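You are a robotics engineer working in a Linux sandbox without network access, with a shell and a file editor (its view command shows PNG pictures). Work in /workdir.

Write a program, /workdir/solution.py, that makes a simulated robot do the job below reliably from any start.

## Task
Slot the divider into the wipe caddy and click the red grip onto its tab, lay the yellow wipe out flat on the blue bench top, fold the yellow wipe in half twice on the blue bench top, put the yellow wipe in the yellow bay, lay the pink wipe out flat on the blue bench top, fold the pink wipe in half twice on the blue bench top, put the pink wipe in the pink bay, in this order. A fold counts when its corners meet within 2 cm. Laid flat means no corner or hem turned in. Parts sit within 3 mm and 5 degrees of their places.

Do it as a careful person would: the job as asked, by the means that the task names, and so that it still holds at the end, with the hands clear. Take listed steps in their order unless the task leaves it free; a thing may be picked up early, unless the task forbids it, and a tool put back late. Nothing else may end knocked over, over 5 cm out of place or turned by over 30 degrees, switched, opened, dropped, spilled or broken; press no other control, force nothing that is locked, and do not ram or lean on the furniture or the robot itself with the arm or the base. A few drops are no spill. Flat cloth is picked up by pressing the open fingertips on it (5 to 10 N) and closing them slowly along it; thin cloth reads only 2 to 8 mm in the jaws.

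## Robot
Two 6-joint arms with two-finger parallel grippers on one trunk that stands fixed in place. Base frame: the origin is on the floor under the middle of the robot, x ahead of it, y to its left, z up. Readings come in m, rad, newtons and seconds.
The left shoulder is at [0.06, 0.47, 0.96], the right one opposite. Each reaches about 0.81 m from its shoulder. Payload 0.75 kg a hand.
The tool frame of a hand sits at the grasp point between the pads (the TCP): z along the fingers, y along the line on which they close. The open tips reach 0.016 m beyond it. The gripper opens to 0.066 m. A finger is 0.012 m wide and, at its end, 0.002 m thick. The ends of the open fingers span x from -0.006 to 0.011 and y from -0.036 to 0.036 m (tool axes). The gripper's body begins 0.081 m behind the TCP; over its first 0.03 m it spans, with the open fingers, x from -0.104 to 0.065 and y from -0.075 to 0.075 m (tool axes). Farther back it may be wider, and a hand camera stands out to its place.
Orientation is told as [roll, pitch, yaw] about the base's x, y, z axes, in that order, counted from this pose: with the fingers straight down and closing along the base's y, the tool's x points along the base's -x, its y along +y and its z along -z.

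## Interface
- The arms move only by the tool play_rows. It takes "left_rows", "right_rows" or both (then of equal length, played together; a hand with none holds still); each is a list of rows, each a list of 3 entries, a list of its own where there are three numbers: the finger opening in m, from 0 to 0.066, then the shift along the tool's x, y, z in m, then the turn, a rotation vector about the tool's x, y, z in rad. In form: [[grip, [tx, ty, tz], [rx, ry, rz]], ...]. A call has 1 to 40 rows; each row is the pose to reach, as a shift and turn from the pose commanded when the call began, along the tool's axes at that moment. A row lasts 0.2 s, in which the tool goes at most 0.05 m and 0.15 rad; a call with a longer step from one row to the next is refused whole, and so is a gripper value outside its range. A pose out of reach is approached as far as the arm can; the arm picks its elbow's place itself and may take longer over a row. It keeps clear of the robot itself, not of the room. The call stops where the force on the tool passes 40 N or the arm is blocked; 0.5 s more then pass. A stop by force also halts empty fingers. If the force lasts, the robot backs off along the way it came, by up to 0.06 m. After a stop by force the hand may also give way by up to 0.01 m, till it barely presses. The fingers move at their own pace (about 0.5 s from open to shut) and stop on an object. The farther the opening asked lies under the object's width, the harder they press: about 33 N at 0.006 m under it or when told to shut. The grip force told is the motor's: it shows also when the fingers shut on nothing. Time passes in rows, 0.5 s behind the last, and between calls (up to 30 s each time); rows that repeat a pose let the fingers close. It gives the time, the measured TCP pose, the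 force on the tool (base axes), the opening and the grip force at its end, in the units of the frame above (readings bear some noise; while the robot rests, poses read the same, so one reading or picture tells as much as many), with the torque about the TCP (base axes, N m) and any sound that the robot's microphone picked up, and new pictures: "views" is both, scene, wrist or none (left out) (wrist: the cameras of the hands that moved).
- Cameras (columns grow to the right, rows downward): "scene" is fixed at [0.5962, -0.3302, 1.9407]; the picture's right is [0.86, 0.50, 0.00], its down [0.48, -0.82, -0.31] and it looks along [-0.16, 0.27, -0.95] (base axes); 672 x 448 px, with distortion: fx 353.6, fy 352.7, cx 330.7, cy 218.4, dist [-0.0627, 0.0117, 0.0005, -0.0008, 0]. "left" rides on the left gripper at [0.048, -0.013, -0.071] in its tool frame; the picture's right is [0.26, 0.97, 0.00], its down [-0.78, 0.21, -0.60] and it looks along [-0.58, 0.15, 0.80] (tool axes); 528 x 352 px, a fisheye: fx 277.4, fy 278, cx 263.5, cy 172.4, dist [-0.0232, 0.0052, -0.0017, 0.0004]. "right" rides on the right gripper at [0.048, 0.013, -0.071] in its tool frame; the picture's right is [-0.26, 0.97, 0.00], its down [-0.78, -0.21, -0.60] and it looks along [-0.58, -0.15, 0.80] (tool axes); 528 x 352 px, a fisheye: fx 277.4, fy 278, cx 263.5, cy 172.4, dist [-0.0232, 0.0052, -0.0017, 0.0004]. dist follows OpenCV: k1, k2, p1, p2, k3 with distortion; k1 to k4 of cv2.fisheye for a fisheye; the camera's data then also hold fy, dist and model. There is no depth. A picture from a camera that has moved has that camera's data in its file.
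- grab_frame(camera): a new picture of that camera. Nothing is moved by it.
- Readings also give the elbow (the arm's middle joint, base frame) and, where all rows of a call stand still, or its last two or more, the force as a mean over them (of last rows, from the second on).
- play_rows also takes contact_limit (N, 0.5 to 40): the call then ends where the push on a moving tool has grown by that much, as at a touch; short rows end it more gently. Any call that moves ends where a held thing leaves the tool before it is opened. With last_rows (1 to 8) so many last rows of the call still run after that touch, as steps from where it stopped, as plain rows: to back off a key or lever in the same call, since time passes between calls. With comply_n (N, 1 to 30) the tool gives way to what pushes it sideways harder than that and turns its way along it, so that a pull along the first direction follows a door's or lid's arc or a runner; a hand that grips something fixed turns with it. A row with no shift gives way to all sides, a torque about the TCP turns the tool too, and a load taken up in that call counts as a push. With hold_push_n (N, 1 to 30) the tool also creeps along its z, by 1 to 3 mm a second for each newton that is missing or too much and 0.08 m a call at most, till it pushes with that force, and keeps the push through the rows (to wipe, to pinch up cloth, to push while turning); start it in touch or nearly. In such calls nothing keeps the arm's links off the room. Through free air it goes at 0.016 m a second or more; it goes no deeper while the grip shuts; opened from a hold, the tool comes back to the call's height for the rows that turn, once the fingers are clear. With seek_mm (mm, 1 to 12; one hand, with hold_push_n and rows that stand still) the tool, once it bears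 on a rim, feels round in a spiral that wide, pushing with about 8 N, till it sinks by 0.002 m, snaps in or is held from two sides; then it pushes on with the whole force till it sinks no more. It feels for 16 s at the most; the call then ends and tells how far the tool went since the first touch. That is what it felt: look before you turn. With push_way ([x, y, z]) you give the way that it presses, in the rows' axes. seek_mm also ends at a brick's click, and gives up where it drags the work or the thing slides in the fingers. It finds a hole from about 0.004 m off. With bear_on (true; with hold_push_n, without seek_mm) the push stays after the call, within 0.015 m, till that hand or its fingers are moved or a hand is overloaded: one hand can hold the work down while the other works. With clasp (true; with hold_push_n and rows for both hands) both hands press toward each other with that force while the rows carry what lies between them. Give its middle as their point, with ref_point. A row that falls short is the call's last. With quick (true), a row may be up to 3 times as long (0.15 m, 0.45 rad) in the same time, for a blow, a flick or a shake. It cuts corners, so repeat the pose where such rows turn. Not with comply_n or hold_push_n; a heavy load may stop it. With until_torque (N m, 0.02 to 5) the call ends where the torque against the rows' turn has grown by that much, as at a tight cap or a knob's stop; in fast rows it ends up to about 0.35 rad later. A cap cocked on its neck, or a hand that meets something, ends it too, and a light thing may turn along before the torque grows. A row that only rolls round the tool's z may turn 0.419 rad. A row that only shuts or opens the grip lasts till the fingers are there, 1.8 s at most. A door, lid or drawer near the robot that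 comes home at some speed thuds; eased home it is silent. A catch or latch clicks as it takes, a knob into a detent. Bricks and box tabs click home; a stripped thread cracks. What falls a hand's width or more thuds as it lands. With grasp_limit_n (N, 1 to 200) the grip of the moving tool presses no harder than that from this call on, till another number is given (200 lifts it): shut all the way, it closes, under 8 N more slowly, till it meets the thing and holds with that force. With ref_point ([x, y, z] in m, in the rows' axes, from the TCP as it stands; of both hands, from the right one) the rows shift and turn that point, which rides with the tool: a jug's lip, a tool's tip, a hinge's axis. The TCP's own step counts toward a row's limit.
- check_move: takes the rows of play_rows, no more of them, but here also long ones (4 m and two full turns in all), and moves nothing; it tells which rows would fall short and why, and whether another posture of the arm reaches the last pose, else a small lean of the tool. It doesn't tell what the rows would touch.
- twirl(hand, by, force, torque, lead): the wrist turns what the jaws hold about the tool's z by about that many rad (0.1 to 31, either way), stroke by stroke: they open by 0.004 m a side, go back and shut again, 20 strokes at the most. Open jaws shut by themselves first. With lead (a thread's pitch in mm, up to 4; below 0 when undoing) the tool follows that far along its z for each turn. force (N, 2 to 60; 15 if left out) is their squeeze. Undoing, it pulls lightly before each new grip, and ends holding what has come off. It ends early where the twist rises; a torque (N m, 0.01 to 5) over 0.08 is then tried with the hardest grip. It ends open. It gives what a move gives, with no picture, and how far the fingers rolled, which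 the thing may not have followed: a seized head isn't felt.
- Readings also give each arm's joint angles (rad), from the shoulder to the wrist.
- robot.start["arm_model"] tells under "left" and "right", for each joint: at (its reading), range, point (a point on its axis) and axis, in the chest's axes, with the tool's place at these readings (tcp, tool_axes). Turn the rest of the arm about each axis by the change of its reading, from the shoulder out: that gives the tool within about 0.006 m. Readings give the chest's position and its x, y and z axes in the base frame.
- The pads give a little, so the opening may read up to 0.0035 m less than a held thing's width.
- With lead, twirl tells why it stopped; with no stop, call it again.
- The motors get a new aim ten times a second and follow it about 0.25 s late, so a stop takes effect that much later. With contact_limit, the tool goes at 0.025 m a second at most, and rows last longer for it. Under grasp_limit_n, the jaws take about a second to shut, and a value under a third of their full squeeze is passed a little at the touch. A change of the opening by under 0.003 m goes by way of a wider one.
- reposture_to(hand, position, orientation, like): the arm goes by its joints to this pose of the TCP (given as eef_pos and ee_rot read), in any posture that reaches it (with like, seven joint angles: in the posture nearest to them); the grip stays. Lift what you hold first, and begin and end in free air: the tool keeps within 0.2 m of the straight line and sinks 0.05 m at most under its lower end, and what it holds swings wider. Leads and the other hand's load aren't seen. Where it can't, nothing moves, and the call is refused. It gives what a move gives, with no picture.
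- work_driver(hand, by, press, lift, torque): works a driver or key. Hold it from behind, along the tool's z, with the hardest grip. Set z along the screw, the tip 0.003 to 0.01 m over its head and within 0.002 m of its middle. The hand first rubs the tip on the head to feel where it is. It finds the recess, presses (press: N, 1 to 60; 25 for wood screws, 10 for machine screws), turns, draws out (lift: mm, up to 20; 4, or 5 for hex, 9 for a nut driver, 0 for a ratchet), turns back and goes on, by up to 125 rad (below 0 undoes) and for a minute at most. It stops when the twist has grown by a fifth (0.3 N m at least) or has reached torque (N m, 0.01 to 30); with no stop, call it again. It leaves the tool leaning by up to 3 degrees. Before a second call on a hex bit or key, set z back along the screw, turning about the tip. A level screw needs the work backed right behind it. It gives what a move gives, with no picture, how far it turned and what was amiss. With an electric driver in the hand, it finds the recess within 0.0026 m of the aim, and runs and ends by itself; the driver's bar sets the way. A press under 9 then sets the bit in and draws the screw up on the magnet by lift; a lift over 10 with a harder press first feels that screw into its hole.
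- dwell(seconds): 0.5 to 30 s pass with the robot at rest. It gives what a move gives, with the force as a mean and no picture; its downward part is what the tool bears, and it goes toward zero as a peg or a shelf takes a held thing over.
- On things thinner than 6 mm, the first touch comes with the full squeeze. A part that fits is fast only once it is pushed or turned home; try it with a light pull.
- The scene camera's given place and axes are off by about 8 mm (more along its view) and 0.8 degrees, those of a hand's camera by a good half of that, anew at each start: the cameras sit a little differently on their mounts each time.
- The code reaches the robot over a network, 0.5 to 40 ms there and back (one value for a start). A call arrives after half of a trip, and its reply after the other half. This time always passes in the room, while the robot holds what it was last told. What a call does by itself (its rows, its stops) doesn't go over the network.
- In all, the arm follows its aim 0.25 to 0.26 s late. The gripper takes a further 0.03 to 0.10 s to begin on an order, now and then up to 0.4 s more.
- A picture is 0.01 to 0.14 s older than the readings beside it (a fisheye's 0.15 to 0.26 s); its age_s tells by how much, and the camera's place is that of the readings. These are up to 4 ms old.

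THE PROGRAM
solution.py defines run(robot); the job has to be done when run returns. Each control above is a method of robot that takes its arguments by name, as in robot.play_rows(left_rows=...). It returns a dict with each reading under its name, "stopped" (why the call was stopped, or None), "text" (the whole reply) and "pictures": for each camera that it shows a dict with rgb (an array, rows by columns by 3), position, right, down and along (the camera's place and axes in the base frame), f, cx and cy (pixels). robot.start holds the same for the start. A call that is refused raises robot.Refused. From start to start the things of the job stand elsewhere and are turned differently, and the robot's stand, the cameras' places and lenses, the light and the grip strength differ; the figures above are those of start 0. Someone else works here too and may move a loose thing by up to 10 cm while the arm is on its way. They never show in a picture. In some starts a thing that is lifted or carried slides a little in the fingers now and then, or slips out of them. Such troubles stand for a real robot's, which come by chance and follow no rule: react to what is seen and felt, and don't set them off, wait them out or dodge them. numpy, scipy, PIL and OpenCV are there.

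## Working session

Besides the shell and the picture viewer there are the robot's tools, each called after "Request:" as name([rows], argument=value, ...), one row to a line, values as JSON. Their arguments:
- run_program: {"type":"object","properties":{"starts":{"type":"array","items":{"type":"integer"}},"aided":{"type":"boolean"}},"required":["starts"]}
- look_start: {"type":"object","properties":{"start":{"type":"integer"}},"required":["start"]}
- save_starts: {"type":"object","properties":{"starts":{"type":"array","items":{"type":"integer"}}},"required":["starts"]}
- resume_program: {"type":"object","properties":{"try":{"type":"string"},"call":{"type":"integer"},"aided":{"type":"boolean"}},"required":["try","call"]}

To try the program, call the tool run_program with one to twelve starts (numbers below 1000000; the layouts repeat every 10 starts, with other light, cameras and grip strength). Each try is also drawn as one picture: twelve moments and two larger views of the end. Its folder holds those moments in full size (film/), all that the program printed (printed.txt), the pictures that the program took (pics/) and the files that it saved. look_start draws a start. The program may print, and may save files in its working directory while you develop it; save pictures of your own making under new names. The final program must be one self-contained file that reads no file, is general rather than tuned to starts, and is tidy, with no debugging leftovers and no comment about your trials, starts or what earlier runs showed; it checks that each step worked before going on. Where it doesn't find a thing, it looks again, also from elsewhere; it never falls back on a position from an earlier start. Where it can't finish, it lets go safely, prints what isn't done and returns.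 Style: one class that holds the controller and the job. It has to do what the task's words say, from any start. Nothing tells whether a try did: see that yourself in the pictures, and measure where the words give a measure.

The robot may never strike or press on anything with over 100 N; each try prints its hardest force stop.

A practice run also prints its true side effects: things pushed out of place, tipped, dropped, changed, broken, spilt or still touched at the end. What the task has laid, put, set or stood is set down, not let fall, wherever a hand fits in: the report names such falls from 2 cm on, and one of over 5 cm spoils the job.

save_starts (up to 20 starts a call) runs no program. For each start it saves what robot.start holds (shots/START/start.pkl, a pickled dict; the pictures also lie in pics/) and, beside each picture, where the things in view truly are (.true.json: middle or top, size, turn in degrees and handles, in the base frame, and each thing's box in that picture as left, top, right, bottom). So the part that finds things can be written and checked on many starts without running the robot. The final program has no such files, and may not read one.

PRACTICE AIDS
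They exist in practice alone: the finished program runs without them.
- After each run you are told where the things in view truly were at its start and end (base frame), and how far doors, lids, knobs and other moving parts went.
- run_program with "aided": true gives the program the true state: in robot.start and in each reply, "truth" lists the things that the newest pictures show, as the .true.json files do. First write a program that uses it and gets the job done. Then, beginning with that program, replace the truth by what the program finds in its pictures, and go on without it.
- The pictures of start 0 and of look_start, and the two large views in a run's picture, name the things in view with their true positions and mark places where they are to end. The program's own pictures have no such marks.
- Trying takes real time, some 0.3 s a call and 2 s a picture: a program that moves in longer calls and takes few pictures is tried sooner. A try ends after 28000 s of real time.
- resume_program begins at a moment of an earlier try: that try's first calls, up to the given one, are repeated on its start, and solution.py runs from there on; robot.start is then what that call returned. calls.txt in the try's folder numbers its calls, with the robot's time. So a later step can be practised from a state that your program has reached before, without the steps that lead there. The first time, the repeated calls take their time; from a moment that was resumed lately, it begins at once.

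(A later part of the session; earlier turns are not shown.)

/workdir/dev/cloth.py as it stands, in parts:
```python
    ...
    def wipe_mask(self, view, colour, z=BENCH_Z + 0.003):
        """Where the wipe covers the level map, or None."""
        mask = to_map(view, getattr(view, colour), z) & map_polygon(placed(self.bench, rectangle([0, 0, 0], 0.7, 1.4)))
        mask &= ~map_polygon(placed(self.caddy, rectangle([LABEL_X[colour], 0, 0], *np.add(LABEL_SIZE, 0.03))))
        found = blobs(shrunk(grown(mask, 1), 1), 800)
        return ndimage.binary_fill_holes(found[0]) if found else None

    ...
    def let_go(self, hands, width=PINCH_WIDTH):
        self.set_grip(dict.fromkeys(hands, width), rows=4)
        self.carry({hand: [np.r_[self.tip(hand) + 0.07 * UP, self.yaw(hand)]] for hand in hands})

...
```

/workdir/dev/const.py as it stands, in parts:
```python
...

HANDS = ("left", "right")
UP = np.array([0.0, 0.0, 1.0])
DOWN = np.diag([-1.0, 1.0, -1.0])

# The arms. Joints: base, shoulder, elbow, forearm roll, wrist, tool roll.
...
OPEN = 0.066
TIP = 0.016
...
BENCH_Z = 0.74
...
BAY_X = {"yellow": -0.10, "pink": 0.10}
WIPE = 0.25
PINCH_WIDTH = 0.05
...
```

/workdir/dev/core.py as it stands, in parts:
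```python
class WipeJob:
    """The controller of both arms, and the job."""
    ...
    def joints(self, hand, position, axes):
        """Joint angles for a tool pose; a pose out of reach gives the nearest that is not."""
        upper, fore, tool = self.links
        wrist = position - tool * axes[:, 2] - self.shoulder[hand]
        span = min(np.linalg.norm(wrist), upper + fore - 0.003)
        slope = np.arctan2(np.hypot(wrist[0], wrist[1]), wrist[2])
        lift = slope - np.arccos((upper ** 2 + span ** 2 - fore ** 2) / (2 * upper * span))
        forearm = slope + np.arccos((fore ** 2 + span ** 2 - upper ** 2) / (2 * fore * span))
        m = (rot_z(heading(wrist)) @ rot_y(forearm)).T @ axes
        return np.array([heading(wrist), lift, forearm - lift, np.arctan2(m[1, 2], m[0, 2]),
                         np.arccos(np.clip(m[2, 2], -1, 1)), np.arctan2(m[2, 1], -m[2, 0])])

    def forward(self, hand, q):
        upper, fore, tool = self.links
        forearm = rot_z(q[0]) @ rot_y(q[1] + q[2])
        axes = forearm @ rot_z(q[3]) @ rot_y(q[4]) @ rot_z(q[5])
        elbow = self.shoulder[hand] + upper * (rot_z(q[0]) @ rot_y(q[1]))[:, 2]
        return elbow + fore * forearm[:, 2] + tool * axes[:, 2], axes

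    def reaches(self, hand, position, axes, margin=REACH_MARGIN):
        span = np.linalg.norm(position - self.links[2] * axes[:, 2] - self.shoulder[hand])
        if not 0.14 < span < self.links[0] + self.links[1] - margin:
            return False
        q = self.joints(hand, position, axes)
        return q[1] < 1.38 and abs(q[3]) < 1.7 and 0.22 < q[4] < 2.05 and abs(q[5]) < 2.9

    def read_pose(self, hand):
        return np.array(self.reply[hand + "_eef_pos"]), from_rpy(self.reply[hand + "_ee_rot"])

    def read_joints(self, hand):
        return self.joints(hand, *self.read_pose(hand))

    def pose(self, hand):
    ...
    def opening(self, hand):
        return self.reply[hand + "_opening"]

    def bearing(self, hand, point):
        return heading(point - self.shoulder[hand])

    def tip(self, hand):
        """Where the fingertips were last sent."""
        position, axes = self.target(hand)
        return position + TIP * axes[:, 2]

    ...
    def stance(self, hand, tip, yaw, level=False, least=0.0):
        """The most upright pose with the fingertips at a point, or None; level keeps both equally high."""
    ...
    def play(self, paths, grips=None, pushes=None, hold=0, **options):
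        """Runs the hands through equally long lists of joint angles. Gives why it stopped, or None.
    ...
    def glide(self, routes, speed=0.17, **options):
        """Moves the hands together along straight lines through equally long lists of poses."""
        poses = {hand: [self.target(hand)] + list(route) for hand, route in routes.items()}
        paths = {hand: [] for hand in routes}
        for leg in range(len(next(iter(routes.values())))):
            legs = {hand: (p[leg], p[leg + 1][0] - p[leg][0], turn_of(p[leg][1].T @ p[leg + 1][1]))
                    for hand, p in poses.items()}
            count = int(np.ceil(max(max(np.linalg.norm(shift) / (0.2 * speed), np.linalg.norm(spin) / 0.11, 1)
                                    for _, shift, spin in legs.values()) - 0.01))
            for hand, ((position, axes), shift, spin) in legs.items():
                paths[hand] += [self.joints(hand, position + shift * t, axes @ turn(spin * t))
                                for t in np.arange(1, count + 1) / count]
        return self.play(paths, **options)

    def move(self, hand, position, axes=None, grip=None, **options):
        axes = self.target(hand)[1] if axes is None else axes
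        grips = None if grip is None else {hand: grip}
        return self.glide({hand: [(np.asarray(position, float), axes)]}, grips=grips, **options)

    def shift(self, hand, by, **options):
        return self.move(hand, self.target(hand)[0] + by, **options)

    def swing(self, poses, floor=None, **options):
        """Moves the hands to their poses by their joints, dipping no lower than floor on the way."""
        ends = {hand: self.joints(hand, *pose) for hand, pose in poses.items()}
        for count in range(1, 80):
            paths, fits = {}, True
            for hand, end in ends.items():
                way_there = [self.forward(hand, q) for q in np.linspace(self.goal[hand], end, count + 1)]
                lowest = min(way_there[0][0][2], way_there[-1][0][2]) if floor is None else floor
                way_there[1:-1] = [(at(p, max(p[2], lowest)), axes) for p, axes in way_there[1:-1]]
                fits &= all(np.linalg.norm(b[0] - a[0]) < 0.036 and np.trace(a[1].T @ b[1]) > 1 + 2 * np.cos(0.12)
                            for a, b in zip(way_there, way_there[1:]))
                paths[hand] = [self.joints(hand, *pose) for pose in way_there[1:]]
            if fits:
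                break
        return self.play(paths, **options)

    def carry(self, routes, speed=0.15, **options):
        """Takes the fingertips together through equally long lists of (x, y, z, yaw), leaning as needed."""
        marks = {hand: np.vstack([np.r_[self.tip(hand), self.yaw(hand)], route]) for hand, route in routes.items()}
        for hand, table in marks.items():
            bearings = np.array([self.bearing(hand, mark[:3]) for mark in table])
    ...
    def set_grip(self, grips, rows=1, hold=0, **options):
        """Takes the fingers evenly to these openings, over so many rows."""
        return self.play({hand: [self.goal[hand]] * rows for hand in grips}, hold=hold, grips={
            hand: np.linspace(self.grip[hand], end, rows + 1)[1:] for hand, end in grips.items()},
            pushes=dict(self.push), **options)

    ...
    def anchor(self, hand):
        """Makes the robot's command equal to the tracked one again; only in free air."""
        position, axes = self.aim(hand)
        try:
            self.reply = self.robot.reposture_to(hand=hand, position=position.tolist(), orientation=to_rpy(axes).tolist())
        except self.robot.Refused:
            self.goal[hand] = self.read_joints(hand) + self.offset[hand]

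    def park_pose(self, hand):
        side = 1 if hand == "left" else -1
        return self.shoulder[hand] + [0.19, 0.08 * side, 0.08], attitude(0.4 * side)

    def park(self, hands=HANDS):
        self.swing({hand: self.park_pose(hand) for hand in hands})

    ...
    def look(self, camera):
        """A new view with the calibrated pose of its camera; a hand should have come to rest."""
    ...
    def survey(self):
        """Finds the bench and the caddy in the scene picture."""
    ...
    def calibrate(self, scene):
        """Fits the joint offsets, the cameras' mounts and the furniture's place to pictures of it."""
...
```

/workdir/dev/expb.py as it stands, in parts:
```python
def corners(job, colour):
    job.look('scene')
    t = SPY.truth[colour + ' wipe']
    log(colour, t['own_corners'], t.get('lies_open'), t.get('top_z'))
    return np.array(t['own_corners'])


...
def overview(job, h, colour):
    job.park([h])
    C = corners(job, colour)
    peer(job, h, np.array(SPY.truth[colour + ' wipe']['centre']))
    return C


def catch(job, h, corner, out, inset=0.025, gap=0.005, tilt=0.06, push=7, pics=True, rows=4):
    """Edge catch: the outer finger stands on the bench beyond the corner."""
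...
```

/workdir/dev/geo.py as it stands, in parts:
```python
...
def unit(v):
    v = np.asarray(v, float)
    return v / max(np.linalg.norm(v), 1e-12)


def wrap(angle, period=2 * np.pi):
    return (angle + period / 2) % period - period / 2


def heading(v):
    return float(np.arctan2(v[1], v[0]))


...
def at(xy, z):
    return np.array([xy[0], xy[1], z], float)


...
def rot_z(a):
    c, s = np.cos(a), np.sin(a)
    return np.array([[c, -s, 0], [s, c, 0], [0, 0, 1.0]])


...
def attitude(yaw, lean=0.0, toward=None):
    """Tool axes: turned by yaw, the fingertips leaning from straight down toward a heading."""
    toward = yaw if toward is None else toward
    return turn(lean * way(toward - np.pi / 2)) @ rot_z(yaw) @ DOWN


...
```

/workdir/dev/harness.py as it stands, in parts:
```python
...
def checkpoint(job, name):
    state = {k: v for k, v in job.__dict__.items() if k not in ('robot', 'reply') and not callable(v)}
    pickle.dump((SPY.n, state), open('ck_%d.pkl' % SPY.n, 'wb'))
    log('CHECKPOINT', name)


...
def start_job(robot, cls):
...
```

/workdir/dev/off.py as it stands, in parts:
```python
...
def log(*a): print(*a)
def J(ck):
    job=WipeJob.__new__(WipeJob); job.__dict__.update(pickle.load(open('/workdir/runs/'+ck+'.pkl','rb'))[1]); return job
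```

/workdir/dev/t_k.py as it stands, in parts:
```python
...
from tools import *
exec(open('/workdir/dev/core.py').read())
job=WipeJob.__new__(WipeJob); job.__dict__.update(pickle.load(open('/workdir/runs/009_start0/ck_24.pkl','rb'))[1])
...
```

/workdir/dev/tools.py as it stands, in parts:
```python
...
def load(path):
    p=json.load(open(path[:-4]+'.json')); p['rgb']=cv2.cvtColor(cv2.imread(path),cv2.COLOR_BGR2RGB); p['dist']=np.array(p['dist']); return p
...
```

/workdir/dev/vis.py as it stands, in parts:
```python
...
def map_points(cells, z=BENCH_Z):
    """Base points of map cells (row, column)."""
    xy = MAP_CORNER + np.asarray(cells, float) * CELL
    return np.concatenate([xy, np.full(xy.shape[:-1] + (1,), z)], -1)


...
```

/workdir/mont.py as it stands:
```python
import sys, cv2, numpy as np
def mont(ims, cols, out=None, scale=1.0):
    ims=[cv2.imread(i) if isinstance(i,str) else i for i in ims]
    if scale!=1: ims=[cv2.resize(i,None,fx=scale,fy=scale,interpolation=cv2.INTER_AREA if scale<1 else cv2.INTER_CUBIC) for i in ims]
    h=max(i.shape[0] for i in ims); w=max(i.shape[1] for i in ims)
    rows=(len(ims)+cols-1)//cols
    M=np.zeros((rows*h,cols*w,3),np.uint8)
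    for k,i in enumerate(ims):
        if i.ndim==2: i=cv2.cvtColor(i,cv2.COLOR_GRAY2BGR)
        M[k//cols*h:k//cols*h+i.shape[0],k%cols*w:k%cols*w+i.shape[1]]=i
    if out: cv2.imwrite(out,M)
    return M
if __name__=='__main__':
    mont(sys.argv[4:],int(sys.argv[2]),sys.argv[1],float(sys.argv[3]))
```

```bash
cd /workdir; cat dev/cloth.py dev/harness.py dev/expb.py dev/exp4.py; cat dev/show.py dev/off.py dev/sheet.py
```

```text
    # ------------------------------------------------------------ handling a wipe

    def wipe_mask(self, view, colour, z=BENCH_Z + 0.003):
        """Where the wipe covers the level map, or None."""
        mask = to_map(view, getattr(view, colour), z) & map_polygon(placed(self.bench, rectangle([0, 0, 0], 0.7, 1.4)))
        mask &= ~map_polygon(placed(self.caddy, rectangle([LABEL_X[colour], 0, 0], *np.add(LABEL_SIZE, 0.03))))
        found = blobs(shrunk(grown(mask, 1), 1), 800)
        return ndimage.binary_fill_holes(found[0]) if found else None

    def pinch_options(self, hand, mask, point, width=PINCH_WIDTH):
        """Ways to set both fingertips on the cloth near a point, as (cost, middle, yaw, pose)."""
        depth = cv2.distanceTransform(np.uint8(mask), cv2.DIST_L2, 5) * CELL
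        middles = map_points(map_cells(point) + np.moveaxis(np.indices((81, 81)), 0, -1).reshape(-1, 2) - 40)
        away = np.linalg.norm(middles - at(point, BENCH_Z), axis=1)
        options = []
        for yaw in self.bearing(hand, point) + np.radians(np.arange(-135, 136, 15)):
            half = way(yaw + np.pi / 2) * width / 2
            inside = np.min([map_at(depth, middles + side * half) for side in (-1, 0, 1)], 0)
            costs = away + 4 * np.maximum(0.007 - inside, 0) + (inside <= 0)
            middle = middles[np.argmin(costs)]
            pose = self.stance(hand, middle, yaw, level=True)
            if pose is not None and self.clearance({hand: pose}) > 0.005:
                lean = np.arccos(np.clip(-pose[1][2, 2], -1, 1))
                options.append((costs.min() + 0.02 * lean ** 2 + 0.001 * (yaw - self.bearing(hand, point)) ** 2,
                                middle, yaw, pose))
        return sorted(options, key=lambda option: option[0])

    def pinch(self, poses, width=PINCH_WIDTH, push=PINCH_PUSH):
        """Presses the open fingertips on the cloth, closes them and lifts a little. Gives the hands that hold."""
        self.swing({hand: (position + 0.06 * UP, axes) for hand, (position, axes) in poses.items()},
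                   grips=dict.fromkeys(poses, width))
        for hand in poses:
            self.anchor(hand)
        self.glide({hand: [pose] for hand, pose in poses.items()}, speed=0.08)
        self.play({hand: [self.goal[hand]] * 2 for hand in poses}, pushes=dict.fromkeys(poses, [push / 2, push]), hold=1)
        for h in poses: log('down', h, (1000 * (self.pose(h)[0] - poses[h][0])).round(1), self.reply[h + '_wrist_force'], 'roll %.0f lean %.2f' % (1000 * self.pose(h)[1][2, 1], np.arccos(-poses[h][1][2, 2] * 0.999999))); self.look(h)
        self.set_grip(dict.fromkeys(poses, 0.0), rows=6)
        self.glide({hand: [(position + 0.035 * UP, axes)] for hand, (position, axes) in poses.items()}, speed=0.06, hold=1)
        for h in poses: log('pinched', h, self.opening(h)); self.look(h)
        return [hand for hand in poses if self.holds(hand)]

    def holds(self, hand):
        return self.grip[hand] == 0 and self.opening(hand) > 0.0007

    def let_go(self, hands, width=PINCH_WIDTH):
        self.set_grip(dict.fromkeys(hands, width), rows=4)
        self.carry({hand: [np.r_[self.tip(hand) + 0.07 * UP, self.yaw(hand)]] for hand in hands})

    def trail(self, ends, yaws, toward, length, rest=0.003):
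        """Lays out what hangs from the hands: it touches down at length from their ends, and they draw back."""
        shape = [(length + 0.03, length + 0.03), (0.04, 0.045), (0.008, max(rest, 0.035)), (0.0, rest)]
        routes = {hand: [np.r_[at(ends[hand], BENCH_Z + height) + out * way(toward), yaws[hand]] for out, height in shape]
                  for hand in ends}
        self.carry({hand: route[:1] for hand, route in routes.items()}, hold=3)
        log('hang', {h: self.opening(h) for h in ends}); corners(self, self.colour)
        return self.carry({hand: route[1:] for hand, route in routes.items()}, speed=0.11, hold=1)

    def lay_by_both(self, middle, length, span=None, toward=0.0):
        """Lifts what both hands hold, turns their line across the way toward and lays it out from middle."""
        tips = {hand: self.tip(hand) for hand in HANDS}
        line, centre = (tips["left"] - tips["right"]) * [1, 1, 0], (tips["left"] + tips["right"]) / 2
        span = span or np.linalg.norm(line)
        spin = wrap(np.pi / 2 + wrap(toward, np.pi) - heading(line))
        top = at(middle, BENCH_Z + length + 0.03) + (length + 0.03) * way(toward)
        sides = {"left": 0.5, "right": -0.5}
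        routes = {hand: [np.r_[at(centre + t * (top - centre), centre[2] + np.sqrt(t) * (top - centre)[2])
                               + sides[hand] * (np.linalg.norm(line) * (1 - t) + t * span) * way(heading(line) + t * spin),
                               self.yaw(hand) + t * spin] for t in np.linspace(0, 1, 7)[1:]] for hand in HANDS}
        self.carry(routes)
        across = way(heading(line) + spin)
        self.trail({hand: middle + sides[hand] * span * across for hand in HANDS},
                   {hand: routes[hand][-1][3] for hand in HANDS}, toward, length)


# ================================================================ development harness
import os, pickle, time, json
np.set_printoptions(precision=4, suppress=True, linewidth=220)


class Spy:
    def __init__(self, robot):
        self._r, self.start, self.Refused, self.n, self.truth, self.t = robot, robot.start, robot.Refused, 0, {}, 0
        self.f = open('log.txt', 'w'); self.job = None; self.t0 = time.time()
        self.note(robot.start)

    def note(self, reply):
        for t in reply.get('truth') or []:
            self.truth[t['name']] = t
        self.t = reply.get('time', self.t)

    def __getattr__(self, name):
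        def call(**kw):
            reply = getattr(self._r, name)(**kw)
            self.n += 1
            self.note(reply)
            if reply.get('stopped'):
                log('STOP', reply['stopped'])
            extra = [l for l in reply['text'].split('\n') if not l.startswith(('time', 'left', 'right', 'chest', 'taken', 'stopped', 'stops so'))]
            if extra: log('TEXT', extra)
            return reply
        return call


def log(*a):
    print('[%d %.0fs %.0fr]' % (SPY.n, SPY.t, time.time() - SPY.t0), *a, file=SPY.f, flush=True)


def checkpoint(job, name):
    state = {k: v for k, v in job.__dict__.items() if k not in ('robot', 'reply') and not callable(v)}
    pickle.dump((SPY.n, state), open('ck_%d.pkl' % SPY.n, 'wb'))
    log('CHECKPOINT', name)


def keep(name, thing):
    os.makedirs('dbg', exist_ok=True)
    pickle.dump(thing, open('dbg/%03d_%s.pkl' % (SPY.n, name), 'wb'))


def start_job(robot, cls):
    global SPY
    SPY = Spy(robot)
    if 'arm_model' in robot.start and robot.start['time'] < 0.01:
        job = cls(SPY)
    else:
        job = cls.__new__(cls)
        n, state = pickle.load(open(open('/workdir/resume.txt').read().strip(), 'rb'))
        job.__dict__.update(state); job.robot, job.reply = SPY, robot.start; SPY.n = n
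        job.__dict__.setdefault('push', {h: 0.0 for h in HANDS})
    look = job.look
    def logged_look(camera):
        view = look(camera)
        keep(camera, dict(lens=view.lens, place=view.place, axes=view.axes, truth=dict(SPY.truth), caddy=job.caddy, bench=job.bench,
                          pose={h: job.pose(h) for h in HANDS}, opening={h: job.opening(h) for h in HANDS}))
        return view
    job.look = logged_look
    play = job.play
    def logged_play(paths, *a, **k):
        r = play(paths, *a, **k)
        with open('plays.pkl', 'ab') as f:
            for h in paths:
                pickle.dump((SPY.n, h, job.read_joints(h), job.goal[h] - job.offset[h] - job.lag[h], job.goal[h] - job.offset[h], job.reply[h + '_wrist_force'], job.reply[h + '_moment'], k.get('hold', 0), r), f)
        return r
    job.play = logged_play
    return job


def corners(job, colour):
    job.look('scene')
    t = SPY.truth[colour + ' wipe']
    log(colour, t['own_corners'], t.get('lies_open'), t.get('top_z'))
    return np.array(t['own_corners'])


def peer(job, h, mid, height=0.22):
    p = at(mid, BENCH_Z + height); b = job.bearing(h, p)
    for back in np.arange(0, 0.3, 0.02):
        pos = p - back * way(b)
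        axes = attitude(b, np.arctan2(back + 0.03, height + 0.07) - 0.25)
        if job.reaches(h, pos, axes, 0.015): break
    job.swing({h: (pos, axes)}, grips={h: OPEN}, hold=2)
    return job.look(h)


def overview(job, h, colour):
    job.park([h])
    C = corners(job, colour)
    peer(job, h, np.array(SPY.truth[colour + ' wipe']['centre']))
    return C


def catch(job, h, corner, out, inset=0.025, gap=0.005, tilt=0.06, push=7, pics=True, rows=4):
    """Edge catch: the outer finger stands on the bench beyond the corner."""
    width = inset + gap
    middle = at(corner, BENCH_Z) + (gap - width / 2) * way(out)
    b = job.bearing(h, middle); yaw = b + wrap(out + np.pi / 2 - b, np.pi)
    pose = job.stance(h, middle, yaw, level=True)
    axes = turn(tilt * way(out + np.pi / 2)) @ pose[1]
    pose = middle + 0.0005 * UP - TIP * axes[:, 2], axes
    job.swing({h: (pose[0] + 0.04 * UP, axes)}, grips={h: width}, floor=0.82)
    job.anchor(h)
    job.move(h, pose[0], speed=0.06)
    job.play({h: [job.goal[h]] * 2}, pushes={h: [push / 2, push]}, hold=1)
    p, R = job.pose(h)
    msg = 'catch %s in %.3f gap %.3f tilt %.2f: err %s real tilt %.3f lean %.2f F %s' % (h, inset, gap, tilt, (1000 * (p - pose[0])).round(1), -R[2, 1] * np.sign(R[:, 1] @ way(out)), np.arccos(-R[2, 2]), job.reply[h + '_wrist_force'])
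    if pics: job.look(h)
    job.set_grip({h: 0}, rows=rows)
    o = job.opening(h)
    job.move(h, pose[0] + 0.035 * UP, speed=0.06, hold=1)
    log(msg, 'open', o, job.opening(h))
    if pics: job.look(h)
    return job.holds(h)


def facing(toward, lean, roll=0.0):
    return attitude(toward, lean) @ rot_z(roll)


def watch(job, h, point, toward, back=0.2, lean=1.0, roll=0.0):
    """Puts the camera so that point is in the open part of its picture."""
    axes = facing(toward, lean, roll)
    ray = axes @ unit([-0.2, 0, 1.0])
    pos = point - back * ray - axes @ job.mount[h][0]
    assert job.reaches(h, pos, axes), (pos, job.joints(h, pos, axes))
    job.swing({h: (pos, axes)}, grips={h: OPEN}, hold=2)
    return job.look(h)


def run(robot):
    job = start_job(robot, WipeJob)
    colour = job.colour = 'yellow'
    C = corners(job, colour)
    catch(job, 'left', np.array([0.465, 0.175, 0.74]), 0.8, 0.03, 0.008, 0.07, pics=False)
    P = np.array([0.40, 0.03, 1.26])
    job.carry({'left': [np.r_[at(P, 1.0), -0.9], np.r_[P, -0.9]]}, hold=5)
    for i in range(4):
        C = corners(job, colour); job.reply = job.robot.dwell(seconds=0.7)
    low = C[np.argmin(C[:, 2])]
    b = job.bearing('right', low)
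    watch(job, 'right', low + 0.05 * UP, b, 0.25, 1.2)
    C = corners(job, colour); low = C[np.argmin(C[:, 2])]
    axes = facing(b, 1.45)
    pos = low + 0.015 * UP
    job.swing({'right': (pos - 0.08 * axes[:, 2], axes)}, hold=2); job.look('right')
    job.move('right', pos, hold=2, speed=0.08); job.look('right')
    job.set_grip({'right': 0}, rows=2, hold=1); job.look('right'); log(job.opening('right'))
    C = corners(job, colour); log(job.pose('right'))
    checkpoint(job, 'lowest')
    Q = np.array([0.40, -0.03, 1.26])
    job.carry({'left': [np.r_[0.42, 0.22, 1.08, -0.6]], 'right': [np.r_[0.40, -0.05, 1.05, b]]})
    job.set_grip({'left': OPEN}, hold=1)
    job.park(['left'])
    job.carry({'right': [np.r_[Q, b]]}, hold=8)
    for spin in (0, -0.8, -1.6, 0.8):
        job.carry({'right': [np.r_[Q, b + spin]]}, hold=6)
        C = corners(job, colour); log(spin, (1000 * (C - job.tip('right'))).round(0).tolist())
        watch(job, 'left', Q - 0.25 * UP, job.bearing('left', Q), 0.36, 1.3)
    checkpoint(job, 'hanging')
import sys,os; sys.path.insert(0,'/workdir/dev')
from tools import *
def D(f):
    d=pickle.load(open(f,'rb')); v=make_view(d['lens']); v.place,v.axes=d['place'],d['axes']; v.d=d; return v
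def crop_scene(v,im,s=1):
    b=v.d['bench']; P=placed(b,[[-0.33,-0.35,0.74],[0.3,-0.35,0.74],[0.3,0.62,0.74],[-0.33,0.62,0.74]])
    return im
def top(v,z=BENCH_Z,x=(0.15,0.85),y=(-0.35,0.7),px=0.002):
    xs=np.arange(x[1],x[0],-px); ys=np.arange(y[1],y[0],-px)
    P=np.stack(list(np.meshgrid(xs,ys,indexing='ij'))+[np.full((len(xs),len(ys)),z)],-1)
    q=project(v,P).astype(np.float32)
    return cv2.remap(bgr(v),q,None,cv2.INTER_CUBIC)
if __name__=='__main__':
    # show.py run cols scale sel...
    run,cols,scale=sys.argv[1],int(sys.argv[2]),float(sys.argv[3])
    fs=sorted(glob.glob('/workdir/runs/%s/dbg/*.pkl'%run))
    fs=[f for f in fs if f.split('_')[-1][:-4] in('scene','left','right')]
    sel=sys.argv[4:]
    def ok(n):
        for s in sel:
            if '-' in s:
                a,b=s.split('-')
                if int(a)<=n<=int(b or 99999): return True
            elif int(s)==n: return True
    ims=[]
    for f in fs:
        n=int(f.split('/')[-1].split('_')[0])
        if not ok(n) or ('scene' in f and 'w' in os.environ.get('ONLY','')): continue
        v=D(f)
        im=top(v) if 'scene' in f else bgr(v)
        im=cv2.resize(im,(528,352)); text(im,f.split('/')[-1][:-4]); ims.append(im)
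    mont(ims,cols,'/workdir/v/m.png',scale)
import sys; sys.path.insert(0,'/workdir/dev')
from show import *
exec(open('/workdir/solution.py').read())
def log(*a): print(*a)
def J(ck):
    job=WipeJob.__new__(WipeJob); job.__dict__.update(pickle.load(open('/workdir/runs/'+ck+'.pkl','rb'))[1]); return job
import sys; sys.path.insert(0,'/workdir/dev')
from show import *
# sheet.py cols first run...   : top views of scene pictures, work zone only
def zone(v,px=0.0025):
    b=v.d['bench']; x=(b[0]-0.36,b[0]+0.17); y=(b[1]-0.3,b[1]+0.25)
    im=top(v,0.742,x,y,px)
    for c in('yellow','pink'):
        t=v.d['truth'].get(c+' wipe')
        if t:
            for k,p in enumerate(t['own_corners']):
                q=on_plane(v,project(v,np.array(p)),0.742)
                cv2.circle(im,(int((y[1]-q[1])/px),int((x[1]-q[0])/px)),3,[(0,0,255),(0,255,0),(255,0,0),(255,255,255)][k],1)
    return im
if __name__=='__main__':
    ims=[]
    for run in sys.argv[3:]:
        for f in sorted(glob.glob('/workdir/runs/%s/dbg/*scene.pkl'%run),key=lambda f:int(f.split('/')[-1].split('_')[0])):
            n=int(f.split('/')[-1].split('_')[0])
            if n<int(sys.argv[2]): continue
            v=D(f)
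            if max(v.d['pose'][h][0][2] for h in HANDS)>1.2: continue
            im=cv2.resize(zone(v),(220,212)); text(im,run.split('start')[1]+':%d'%n); ims.append(im)
    mont(ims,int(sys.argv[1]),'/workdir/v/m.png',1)
```

View /workdir/start0/pics/000_scene.png

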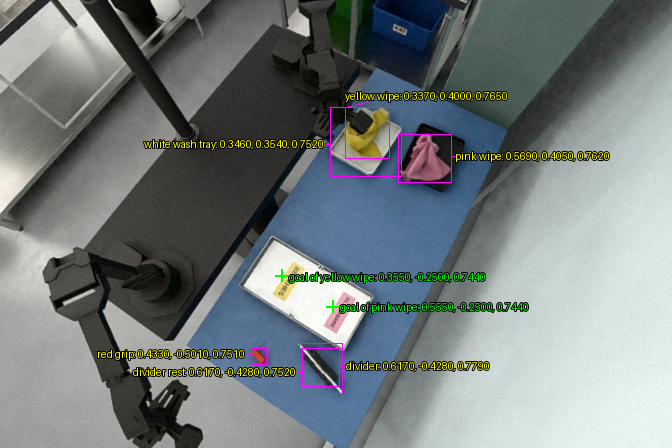

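```bash
cd /workdir; python3 - <<'E'
import json,glob
f=glob.glob('shots/0/**/*scene.true.json',recursive=True)+glob.glob('shots/0/*scene*.true.json')
print(f[:2])
t=json.load(open(f[0]))
for x in (t if isinstance(t,list) else t.get('things',t)): print(json.dumps(x))
E
cat dev/tools.py; ls runs; df -h /workdir | tail -1
```

```text
['shots/0/pics/000_scene.true.json']
{"name": "divider", "centre": [0.617, -0.428, 0.779], "size": [0.192, 0.004, 0.066], "yaw": -16.0, "tilt": 0, "foot_top_z": [0.746, 0.812], "box": [299, 343, 342, 393]}
{"name": "red grip", "centre": [0.433, -0.501, 0.751], "size": [0.05, 0.018, 0.022], "yaw": -13.0, "tilt": 0, "foot_top_z": [0.74, 0.762], "box": [251, 348, 266, 364]}
{"name": "yellow wipe", "centre": [0.337, 0.4, 0.765], "corners": [[0.435, 0.328, 0.754], [0.368, 0.501, 0.763], [0.25, 0.416, 0.775], [0.306, 0.287, 0.777]], "top_z": 0.821, "own_corners": [[0.321, 0.513, 0.741], [0.325, 0.408, 0.745], [0.435, 0.328, 0.754], [0.25, 0.416, 0.775]], "lies_open": 0.28, "box": [345, 107, 389, 158]}
{"name": "blue bench top", "top": [0.51, 0.05, 0.74], "size": [1.29, 0.59], "yaw": -90.0}
{"name": "yellow bay", "top": [0.355, -0.25, 0.744], "size": [0.19, 0.188], "yaw": -90.0}
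{"name": "pink wipe", "centre": [0.569, 0.405, 0.762], "corners": [[0.682, 0.417, 0.745], [0.54, 0.501, 0.754], [0.515, 0.291, 0.777], [0.564, 0.277, 0.758]], "top_z": 0.798, "own_corners": [[0.605, 0.476, 0.745], [0.536, 0.43, 0.745], [0.515, 0.291, 0.777], [0.682, 0.417, 0.745]], "lies_open": 0.27, "box": [398, 134, 451, 182]}
{"name": "pink bay", "top": [0.555, -0.25, 0.744], "size": [0.19, 0.188], "yaw": -90.0}
{"name": "white wash tray", "centre": [0.346, 0.354, 0.752], "size": [0.24, 0.19, 0.025], "yaw": -92.0, "tilt": 0, "foot_top_z": [0.74, 0.765], "box": [330, 107, 401, 176]}
{"name": "divider rest", "centre": [0.617, -0.428, 0.752], "size": [0.12, 0.044, 0.024], "yaw": -16.0, "tilt": 0, "foot_top_z": [0.74, 0.764], "box": [302, 348, 339, 386]}
import sys,pickle,json,glob; sys.path.insert(0,'/workdir'); sys.path.insert(0,'/workdir/dev')
exec(open('/workdir/dev/const.py').read()); exec(open('/workdir/dev/geo.py').read()); exec(open('/workdir/dev/vis.py').read())
from mont import mont
np.set_printoptions(precision=4,suppress=True,linewidth=200)
def poly(im,view,P,col=(0,255,0),s=1,closed=True):
    P=np.array(P,float); n=len(P)
    for i in range(n if closed else n-1):
        q=project(view,np.linspace(P[i],P[(i+1)%n],30))
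        cv2.polylines(im,[np.int32(np.clip((q+0.5)*s-0.5,-5000,5000)*16)],False,col,1,cv2.LINE_AA,4)
def dots(im,q,col=(0,0,255),s=1,r=1):
    for p in np.reshape(q,(-1,2)): cv2.circle(im,tuple(np.int32(np.clip((p+0.5)*s-0.5,-5000,5000)*16).tolist()),int(r*16),col,-1,cv2.LINE_AA,4)
def bgr(pic,s=1):
    pic=getattr(pic,'lens',pic)
    im=cv2.cvtColor(pic['rgb'],cv2.COLOR_RGB2BGR)
    return im if s==1 else cv2.resize(im,None,fx=s,fy=s,interpolation=cv2.INTER_CUBIC)
def load(path):
    p=json.load(open(path[:-4]+'.json')); p['rgb']=cv2.cvtColor(cv2.imread(path),cv2.COLOR_BGR2RGB); p['dist']=np.array(p['dist']); return p
def text(im,t,y=14,col=(0,0,255)): cv2.putText(im,str(t),(4,y),0,0.5,col,1,cv2.LINE_AA)
002_start1
003_start1
004_start13
005_start0
005_start13
005_start5
005_start6
007_start0
007_start13
007_start5
007_start6
008_start0
008_start1
008_start13
008_start9
009_start0
010_start0
011_start0
012_start0
013_start0
014_start0
014_start3
014_start4
014_start5
015_start3
016_start3
017_start3
018_start3
019_start3
/dev/vda        252G  2.1G   80G   3% /
```

```bash
cd /workdir; cat > /tmp/a.py <<'E'
exec(open('/workdir/dev/off.py').read())
for s in range(0,12):
    st=pickle.load(open('shots/%d/start.pkl'%s,'rb'))
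    class R: start=st
    j=WipeJob(R)
    for h in HANDS:
        r=np.array(st[h+'_joint angles']); sg=-1 if h=='left' else 1
        q=np.array([sg*r[0],r[1],r[3],sg*r[4],r[5],sg*r[6]])
        print(s,h,(j.read_joints(h)-q).round(4), r if s==0 else '')
print(j.links, j.shoulder, st['left_eef_pos'], st['left_ee_rot'])
print(st['arm_model']['left'])
E
python3 /tmp/a.py; cat runs/019_start3/log.txt | head -20; cat dev/exp3.py | head -30
```

```text
0 left [-0.0003  0.1951 -0.1964 -0.0004 -0.0009 -0.0002] [0.874 0.119 0.    1.47  0.    1.576 0.871]
0 right [-0.0016  0.1964 -0.1968  0.0019 -0.     -0.0004] [-0.614  0.054  0.     1.763 -0.002  1.353 -0.611]
1 left [ 0.0005  0.1959 -0.1953 -0.0008 -0.0013 -0.0025] 
1 right [-0.0003  0.1953 -0.1946 -0.      0.0001 -0.0005] 
2 left [-0.0007  0.1951 -0.1933  0.0013 -0.0006 -0.0007] 
2 right [ 0.0001  0.1946 -0.1956 -0.002  -0.0017 -0.    ] 
3 left [-0.0002  0.1958 -0.1951  0.001  -0.0009 -0.002 ] 
3 right [-0.0003  0.1951 -0.1953 -0.0011 -0.0002  0.0016] 
4 left [ 0.      0.1975 -0.196   0.0001 -0.0001 -0.0028] 
4 right [ 0.0007  0.1956 -0.1956 -0.0011  0.0002  0.0027] 
5 left [ 0.0006  0.1951 -0.1972 -0.0004 -0.0009 -0.0014] 
5 right [-0.0005  0.1958 -0.1962  0.0013  0.0002  0.0007] 
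6 left [ 0.0004  0.1957 -0.1952 -0.0002 -0.0016 -0.0015] 
6 right [-0.0009  0.1961 -0.1971 -0.0016  0.0003  0.001 ] 
7 left [ 0.0001  0.1957 -0.1973  0.0019 -0.0003 -0.0028] 
7 right [-0.0012  0.1953 -0.1965  0.0018 -0.0002  0.    ] 
8 left [ 0.0008  0.1965 -0.1953 -0.0001 -0.003  -0.0007] 
8 right [-0.0005  0.1946 -0.1926  0.0018 -0.0031 -0.0003] 
9 left [-0.0007  0.1962 -0.1964  0.0009 -0.0012 -0.0004] 
9 right [-0.0004  0.1959 -0.1955  0.0016  0.     -0.0012] 
10 left [ 0.0008  0.1957 -0.1984  0.0004  0.0005  0.0009] 
10 right [-0.0016  0.1951 -0.1973  0.0019  0.0018 -0.0014] 
11 left [ 0.0001  0.1954 -0.1947  0.0014 -0.0018 -0.0018] 
11 right [ 0.0011  0.196  -0.1957 -0.0019 -0.0005  0.001 ] 
[0.3058 0.3    0.1997] {'left': array([0.06, 0.47, 0.96]), 'right': array([ 0.06, -0.47,  0.96])} [0.3149, 0.1609, 1.0273] [0.016, 0.014, -0.001]
{'at': [0.88069, 0.15691, 0.0, 1.48039, 0.00122, 1.52646, 0.87738], 'range': [[-3.05433, 3.05433], [-1.81514, 1.22173], [0.0, 0.0], [0.03491, 3.10669], [-3.05433, 3.05433], [-1.8326, 2.19911], [-3.05433, 3.05433]], 'point': [[0.06, 0.47, -0.048], [0.06, 0.47, 0.0], [0.06, 0.47, 0.0], [0.1273, 0.3885, 0.287], [0.2543, 0.2346, 0.2737], [0.3178, 0.1576, 0.2671], [0.3163, 0.1593, 0.1624]], 'axis': [[0.0, 0.0, -1.0], [0.7712, 0.6366, 0.0], [0.0, 0.0, 0.0], [0.7712, 0.6366, 0.0], [-0.6352, 0.7695, 0.0664], [0.7712, 0.6366, -0.0011], [0.0149, -0.0162, 0.9998]], 'slides': [False, False, False, False, False, False, False], 'tcp': [0.3149, 0.1609, 0.0674], 'tool_axes': [[-0.9999, 0.0024, 0.0141], [0.0026, 0.9999, 0.0162], [-0.0141, 0.0162, -0.9998]]}
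[226 399s 1r] yellow [[0.437, -0.084, 0.741], [0.257, -0.077, 0.764], [0.233, 0.158, 0.767], [0.431, 0.151, 0.741]] 0.72 0.771
[232 410s 11r] catch left in 0.030 gap 0.008 tilt 0.07: err [0.9 0.2 0.6] real tilt 0.071 lean 0.07 F [4.0, -1.5, 13.3] open 0.0 0.0
[234 415s 14r] yellow [[0.437, -0.084, 0.741], [0.259, -0.077, 0.765], [0.209, 0.145, 0.753], [0.428, 0.155, 0.741]] 0.71 0.766
[236 416s 15r] yellow [[0.437, -0.084, 0.741], [0.259, -0.077, 0.765], [0.209, 0.145, 0.753], [0.428, 0.155, 0.741]] 0.71 0.766
[238 417s 16r] yellow [[0.437, -0.084, 0.741], [0.259, -0.077, 0.765], [0.209, 0.145, 0.753], [0.428, 0.155, 0.741]] 0.71 0.766
[240 419s 17r] yellow [[0.437, -0.084, 0.741], [0.259, -0.077, 0.765], [0.209, 0.145, 0.753], [0.428, 0.155, 0.741]] 0.71 0.766


def run(robot):
    job = start_job(robot, WipeJob)
    for h in HANDS: job.anchor(h)
    scene = job.survey(); log(job.caddy, job.bench)
    c0 = time.process_time()
    shots = job.calibrate(scene); log('cpu', time.process_time() - c0)
    T = SPY.truth['blue bench top']['top']
    print('caddy err', 1000 * (job.caddy - [T[0] - 0.055, T[1] - 0.3, 0]), 'bench', 1000 * (job.bench - [T[0], T[1], 0]))
    for h in HANDS: log(h, 1000 * job.offset[h], 1000 * job.mount[h][0])
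    for c, v in shots:
        e = furniture_misfit(v, v.place, v.axes, job.caddy, job.bench, v.edges)
        log(c, len(e), np.percentile(abs(e), [50, 90]).round(2), len(v.fingers[0]) if c != 'scene' else '')
    checkpoint(job, 'calibrated')
    h = 'right'; rng = np.random.default_rng(1)
    for k in range(5):
        p = placed(job.caddy, [rng.uniform(-0.05, 0.03), rng.uniform(-0.05, 0.05), rng.uniform(0.84, 0.9)])
        if k == 0: job.swing({h: (p, attitude(1.57))})
        else: job.move(h, p, speed=0.08)
        out = []
        for i in range(5):
            out.append((1000 * (job.pose(h)[0] - p)).round(1).tolist() + [round(1000 * turn_of(job.pose(h)[1] @ attitude(1.57).T)[2])])
            job.settle([h], tries=1)
        log(out); job.look(h)
```

```bash
cd /workdir; python3 - <<'E'
import re
p='dev/core.py'; s=open(p).read()
s=s.replace('''        return np.array([heading(wrist), lift, forearm - lift, np.arctan2(m[1, 2], m[0, 2]),
                         np.arccos(np.clip(m[2, 2], -1, 1)), np.arctan2(m[2, 1], -m[2, 0])])
''','''        roll = wrap(np.arctan2(m[1, 2], m[0, 2]), np.pi) if abs(m[1, 2]) > 1e-9 else 0.0
        m = rot_z(-roll) @ m
        return np.array([heading(wrist), lift, forearm - lift, roll, np.arctan2(m[0, 2], m[2, 2]),
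                         np.arctan2(m[1, 0], m[1, 1])])
''')
s=s.replace("return q[1] < 1.38 and abs(q[3]) < 1.7 and 0.22 < q[4] < 2.05 and abs(q[5]) < 2.9",
 "return -1.5 < q[1] < 1.38 and abs(q[3]) < min(1.45, 0.01 + 4 * abs(q[4])) and -1.7 < q[4] < 2.05 and abs(q[5]) < 2.9")
s=s.replace('''        return self.joints(hand, *self.read_pose(hand))
''','''        q = self.joints(hand, *self.read_pose(hand))
        wrist = np.array(self.reply[hand + "_joint angles"][4:]) * [-SIDE[hand], 1, -SIDE[hand]]
        return q if np.abs(q[3:] - wrist).max() < 0.01 else np.r_[q[:3], wrist]
''')
old=s[s.index("        for count in range(1, 80):"):s.index("        return self.play(paths, **options)\n\n    def carry")]
new='''        for count in range(1, 80):
            paths, fits = {}, True
            for hand, end in ends.items():
                path = np.linspace(self.goal[hand], end, count + 1)
                way_there = [self.forward(hand, q) for q in path]
                lowest = min(way_there[0][0][2], way_there[-1][0][2]) if floor is None else floor
                for k, (position, axes) in enumerate(way_there[1:-1], 1):
                    if position[2] < lowest:
                        path[k, :3] = self.joints(hand, at(position, lowest), axes)[:3]
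                        path[k, 4] += (self.joints(hand, position, axes)[1:3] - path[k, 1:3]).sum() * np.cos(path[k, 3])
                        way_there[k] = self.forward(hand, path[k])
                fits &= all(np.linalg.norm(b[0] - a[0]) < 0.036 and np.trace(a[1].T @ b[1]) > 1 + 2 * np.cos(0.12)
                            for a, b in zip(way_there, way_there[1:]))
                paths[hand] = path[1:]
            if fits:
                break
'''
s=s.replace(old,new)
s=s.replace('''        side = 1 if hand == "left" else -1
        return self.shoulder[hand] + [0.19, 0.08 * side, 0.08], attitude(0.4 * side)''','''        return self.shoulder[hand] + [0.19, 0.08 * SIDE[hand], 0.08], attitude(0.4 * SIDE[hand])''')
open(p,'w').write(s)
p='dev/const.py'; s=open(p).read()
s=s.replace('HANDS = ("left", "right")\n','HANDS = ("left", "right")\nSIDE = {"left": 1, "right": -1}\nOTHER = {"left": "right", "right": "left"}\n').replace("WIPE = 0.25","WIPE = 0.30")
open(p,'w').write(s)
E
cat > dev/exp4.py <<'E'


def side_pose(job, h, tip, lean, roll=0.0):
    axes = attitude(job.bearing(h, tip), lean) @ rot_z(roll)
    return tip - TIP * axes[:, 2], axes


def gaze(job, h, point, back=0.25, lean=1.0):
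    """Camera on the arm's plane, back from the point."""
    axes = attitude(job.bearing(h, point), lean)
    ray = axes @ unit([-0.3, 0, 1.0])
    pos = point - back * ray - axes @ (job.mount[h][0] * [1, 0, 1])
    assert job.reaches(h, pos, axes), (pos, job.joints(h, pos, axes))
    job.swing({h: (pos, axes)}, grips={h: OPEN}, hold=2)
    return job.look(h)


def heap_grasp(job, h, colour):
    v = job.look('scene'); m = job.wipe_mask(v, colour, BENCH_Z + 0.03)
    depth = cv2.distanceTransform(np.uint8(m), cv2.DIST_L2, 5)
    p = map_points(np.unravel_index(np.argmax(depth), depth.shape), 0.752)
    pose = job.stance(h, p, job.bearing(h, p))
    job.swing({h: (pose[0] + 0.1 * UP, pose[1])}, grips={h: 0.05})
    job.move(h, pose[0], speed=0.1)
    job.set_grip({h: 0}, rows=3)
    job.shift(h, 0.1 * UP)
    log('heap', job.opening(h))


def rel(job, h, C):
    return (1000 * (C - job.tip(h))).round(0).astype(int).tolist()


def run(robot):
    job = start_job(robot, WipeJob)
    if job.caddy is None:
        for h in HANDS: job.anchor(h)
        job.calibrate(job.survey()); checkpoint(job, 'calibrated')
    colour = job.colour = 'yellow'
    y0, x0 = job.bench[1], job.bench[0] - 0.295
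    heap_grasp(job, 'left', colour)
    P = np.array([0.30, 0.20, 1.23]); b = job.bearing('left', P)
    job.carry({'left': [np.r_[at(job.tip('left'), 1.15), b], np.r_[P, b]]}, hold=3)
    for i in range(6):
        C = corners(job, colour); log('rel', rel(job, 'left', C)); job.reply = job.robot.dwell(seconds=0.5)
    gaze(job, 'right', P - 0.25 * UP, 0.33, 1.1)
    job.park(['right'])
    C = corners(job, colour); k = np.argmin(C[:, 2]); L = job.tip('left')[2] - C[k, 2]
    job.carry({'left': [np.r_[x0 + 0.02, y0, BENCH_Z + L + 0.03, b]]}, hold=3)
    job.carry({'left': [np.r_[x0 + 0.06, y0, BENCH_Z + L, b], np.r_[x0 + 0.18, y0, BENCH_Z + L - 0.04, b], np.r_[x0 + 0.12 + L * 0.8, y0, BENCH_Z + 0.07, b]]}, speed=0.12)
    job.let_go(['left'], OPEN)
    C = overview(job, 'left', colour); job.park(['left'])
    checkpoint(job, 'strip')
    mid = np.array(SPY.truth[colour + ' wipe']['centre'])
    v = job.look('scene'); m = job.wipe_mask(v, colour)
    near = map_points(np.argwhere(m)); near = near[np.linalg.norm((near - C[k])[:, :2], axis=1) < 0.04]
    ok = catch(job, 'left', C[k], heading(C[k] - near.mean(0)), 0.025, 0.007, 0.07)
    if not ok: return
    yaw = job.yaw('left')
    job.carry({'left': [np.r_[at(mid, 1.0), yaw], np.r_[P, b]]}, hold=8)
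    for spin in (0, 0.8, 1.6, -0.8, -1.6):
        job.carry({'left': [np.r_[P, b + spin]]}, hold=8)
        gaze(job, 'right', P - 0.27 * UP, 0.30, 1.1)
        C = corners(job, colour); log('spin', spin, rel(job, 'left', C))
    checkpoint(job, 'hanging')
E
./build.sh core.py cloth.py harness.py expb.py exp4.py; cat > /tmp/a.py <<'E'
exec(open('/workdir/dev/off.py').read())
j=J('014_start3/ck_24'); rng=np.random.default_rng(0)
for i in range(2000):
    q=rng.uniform([-1,-0.5,0.5,-1.4,-1.7,-2.9],[1,1.0,1.9,1.4,2,2.9]); 
    if i%2: q[3]=0
    r=j.joints('left',*j.forward('left',q))
    if abs(r-q).max()>1e-6 and np.sin(q[1])*.3058+np.sin(q[1]+q[2])*.3>0: print(q,r)
P=np.array([0.30,0.20,1.23]); print(j.stance('left',P,j.bearing('left',P)))
E
python3 /tmp/a.py
```

```text
(array([0.2979, 0.2024, 1.2457]), array([[-0.651 ,  0.7475,  0.132 ],
       [ 0.7326,  0.6642, -0.1485],
       [-0.1987,  0.    , -0.9801]]))
```

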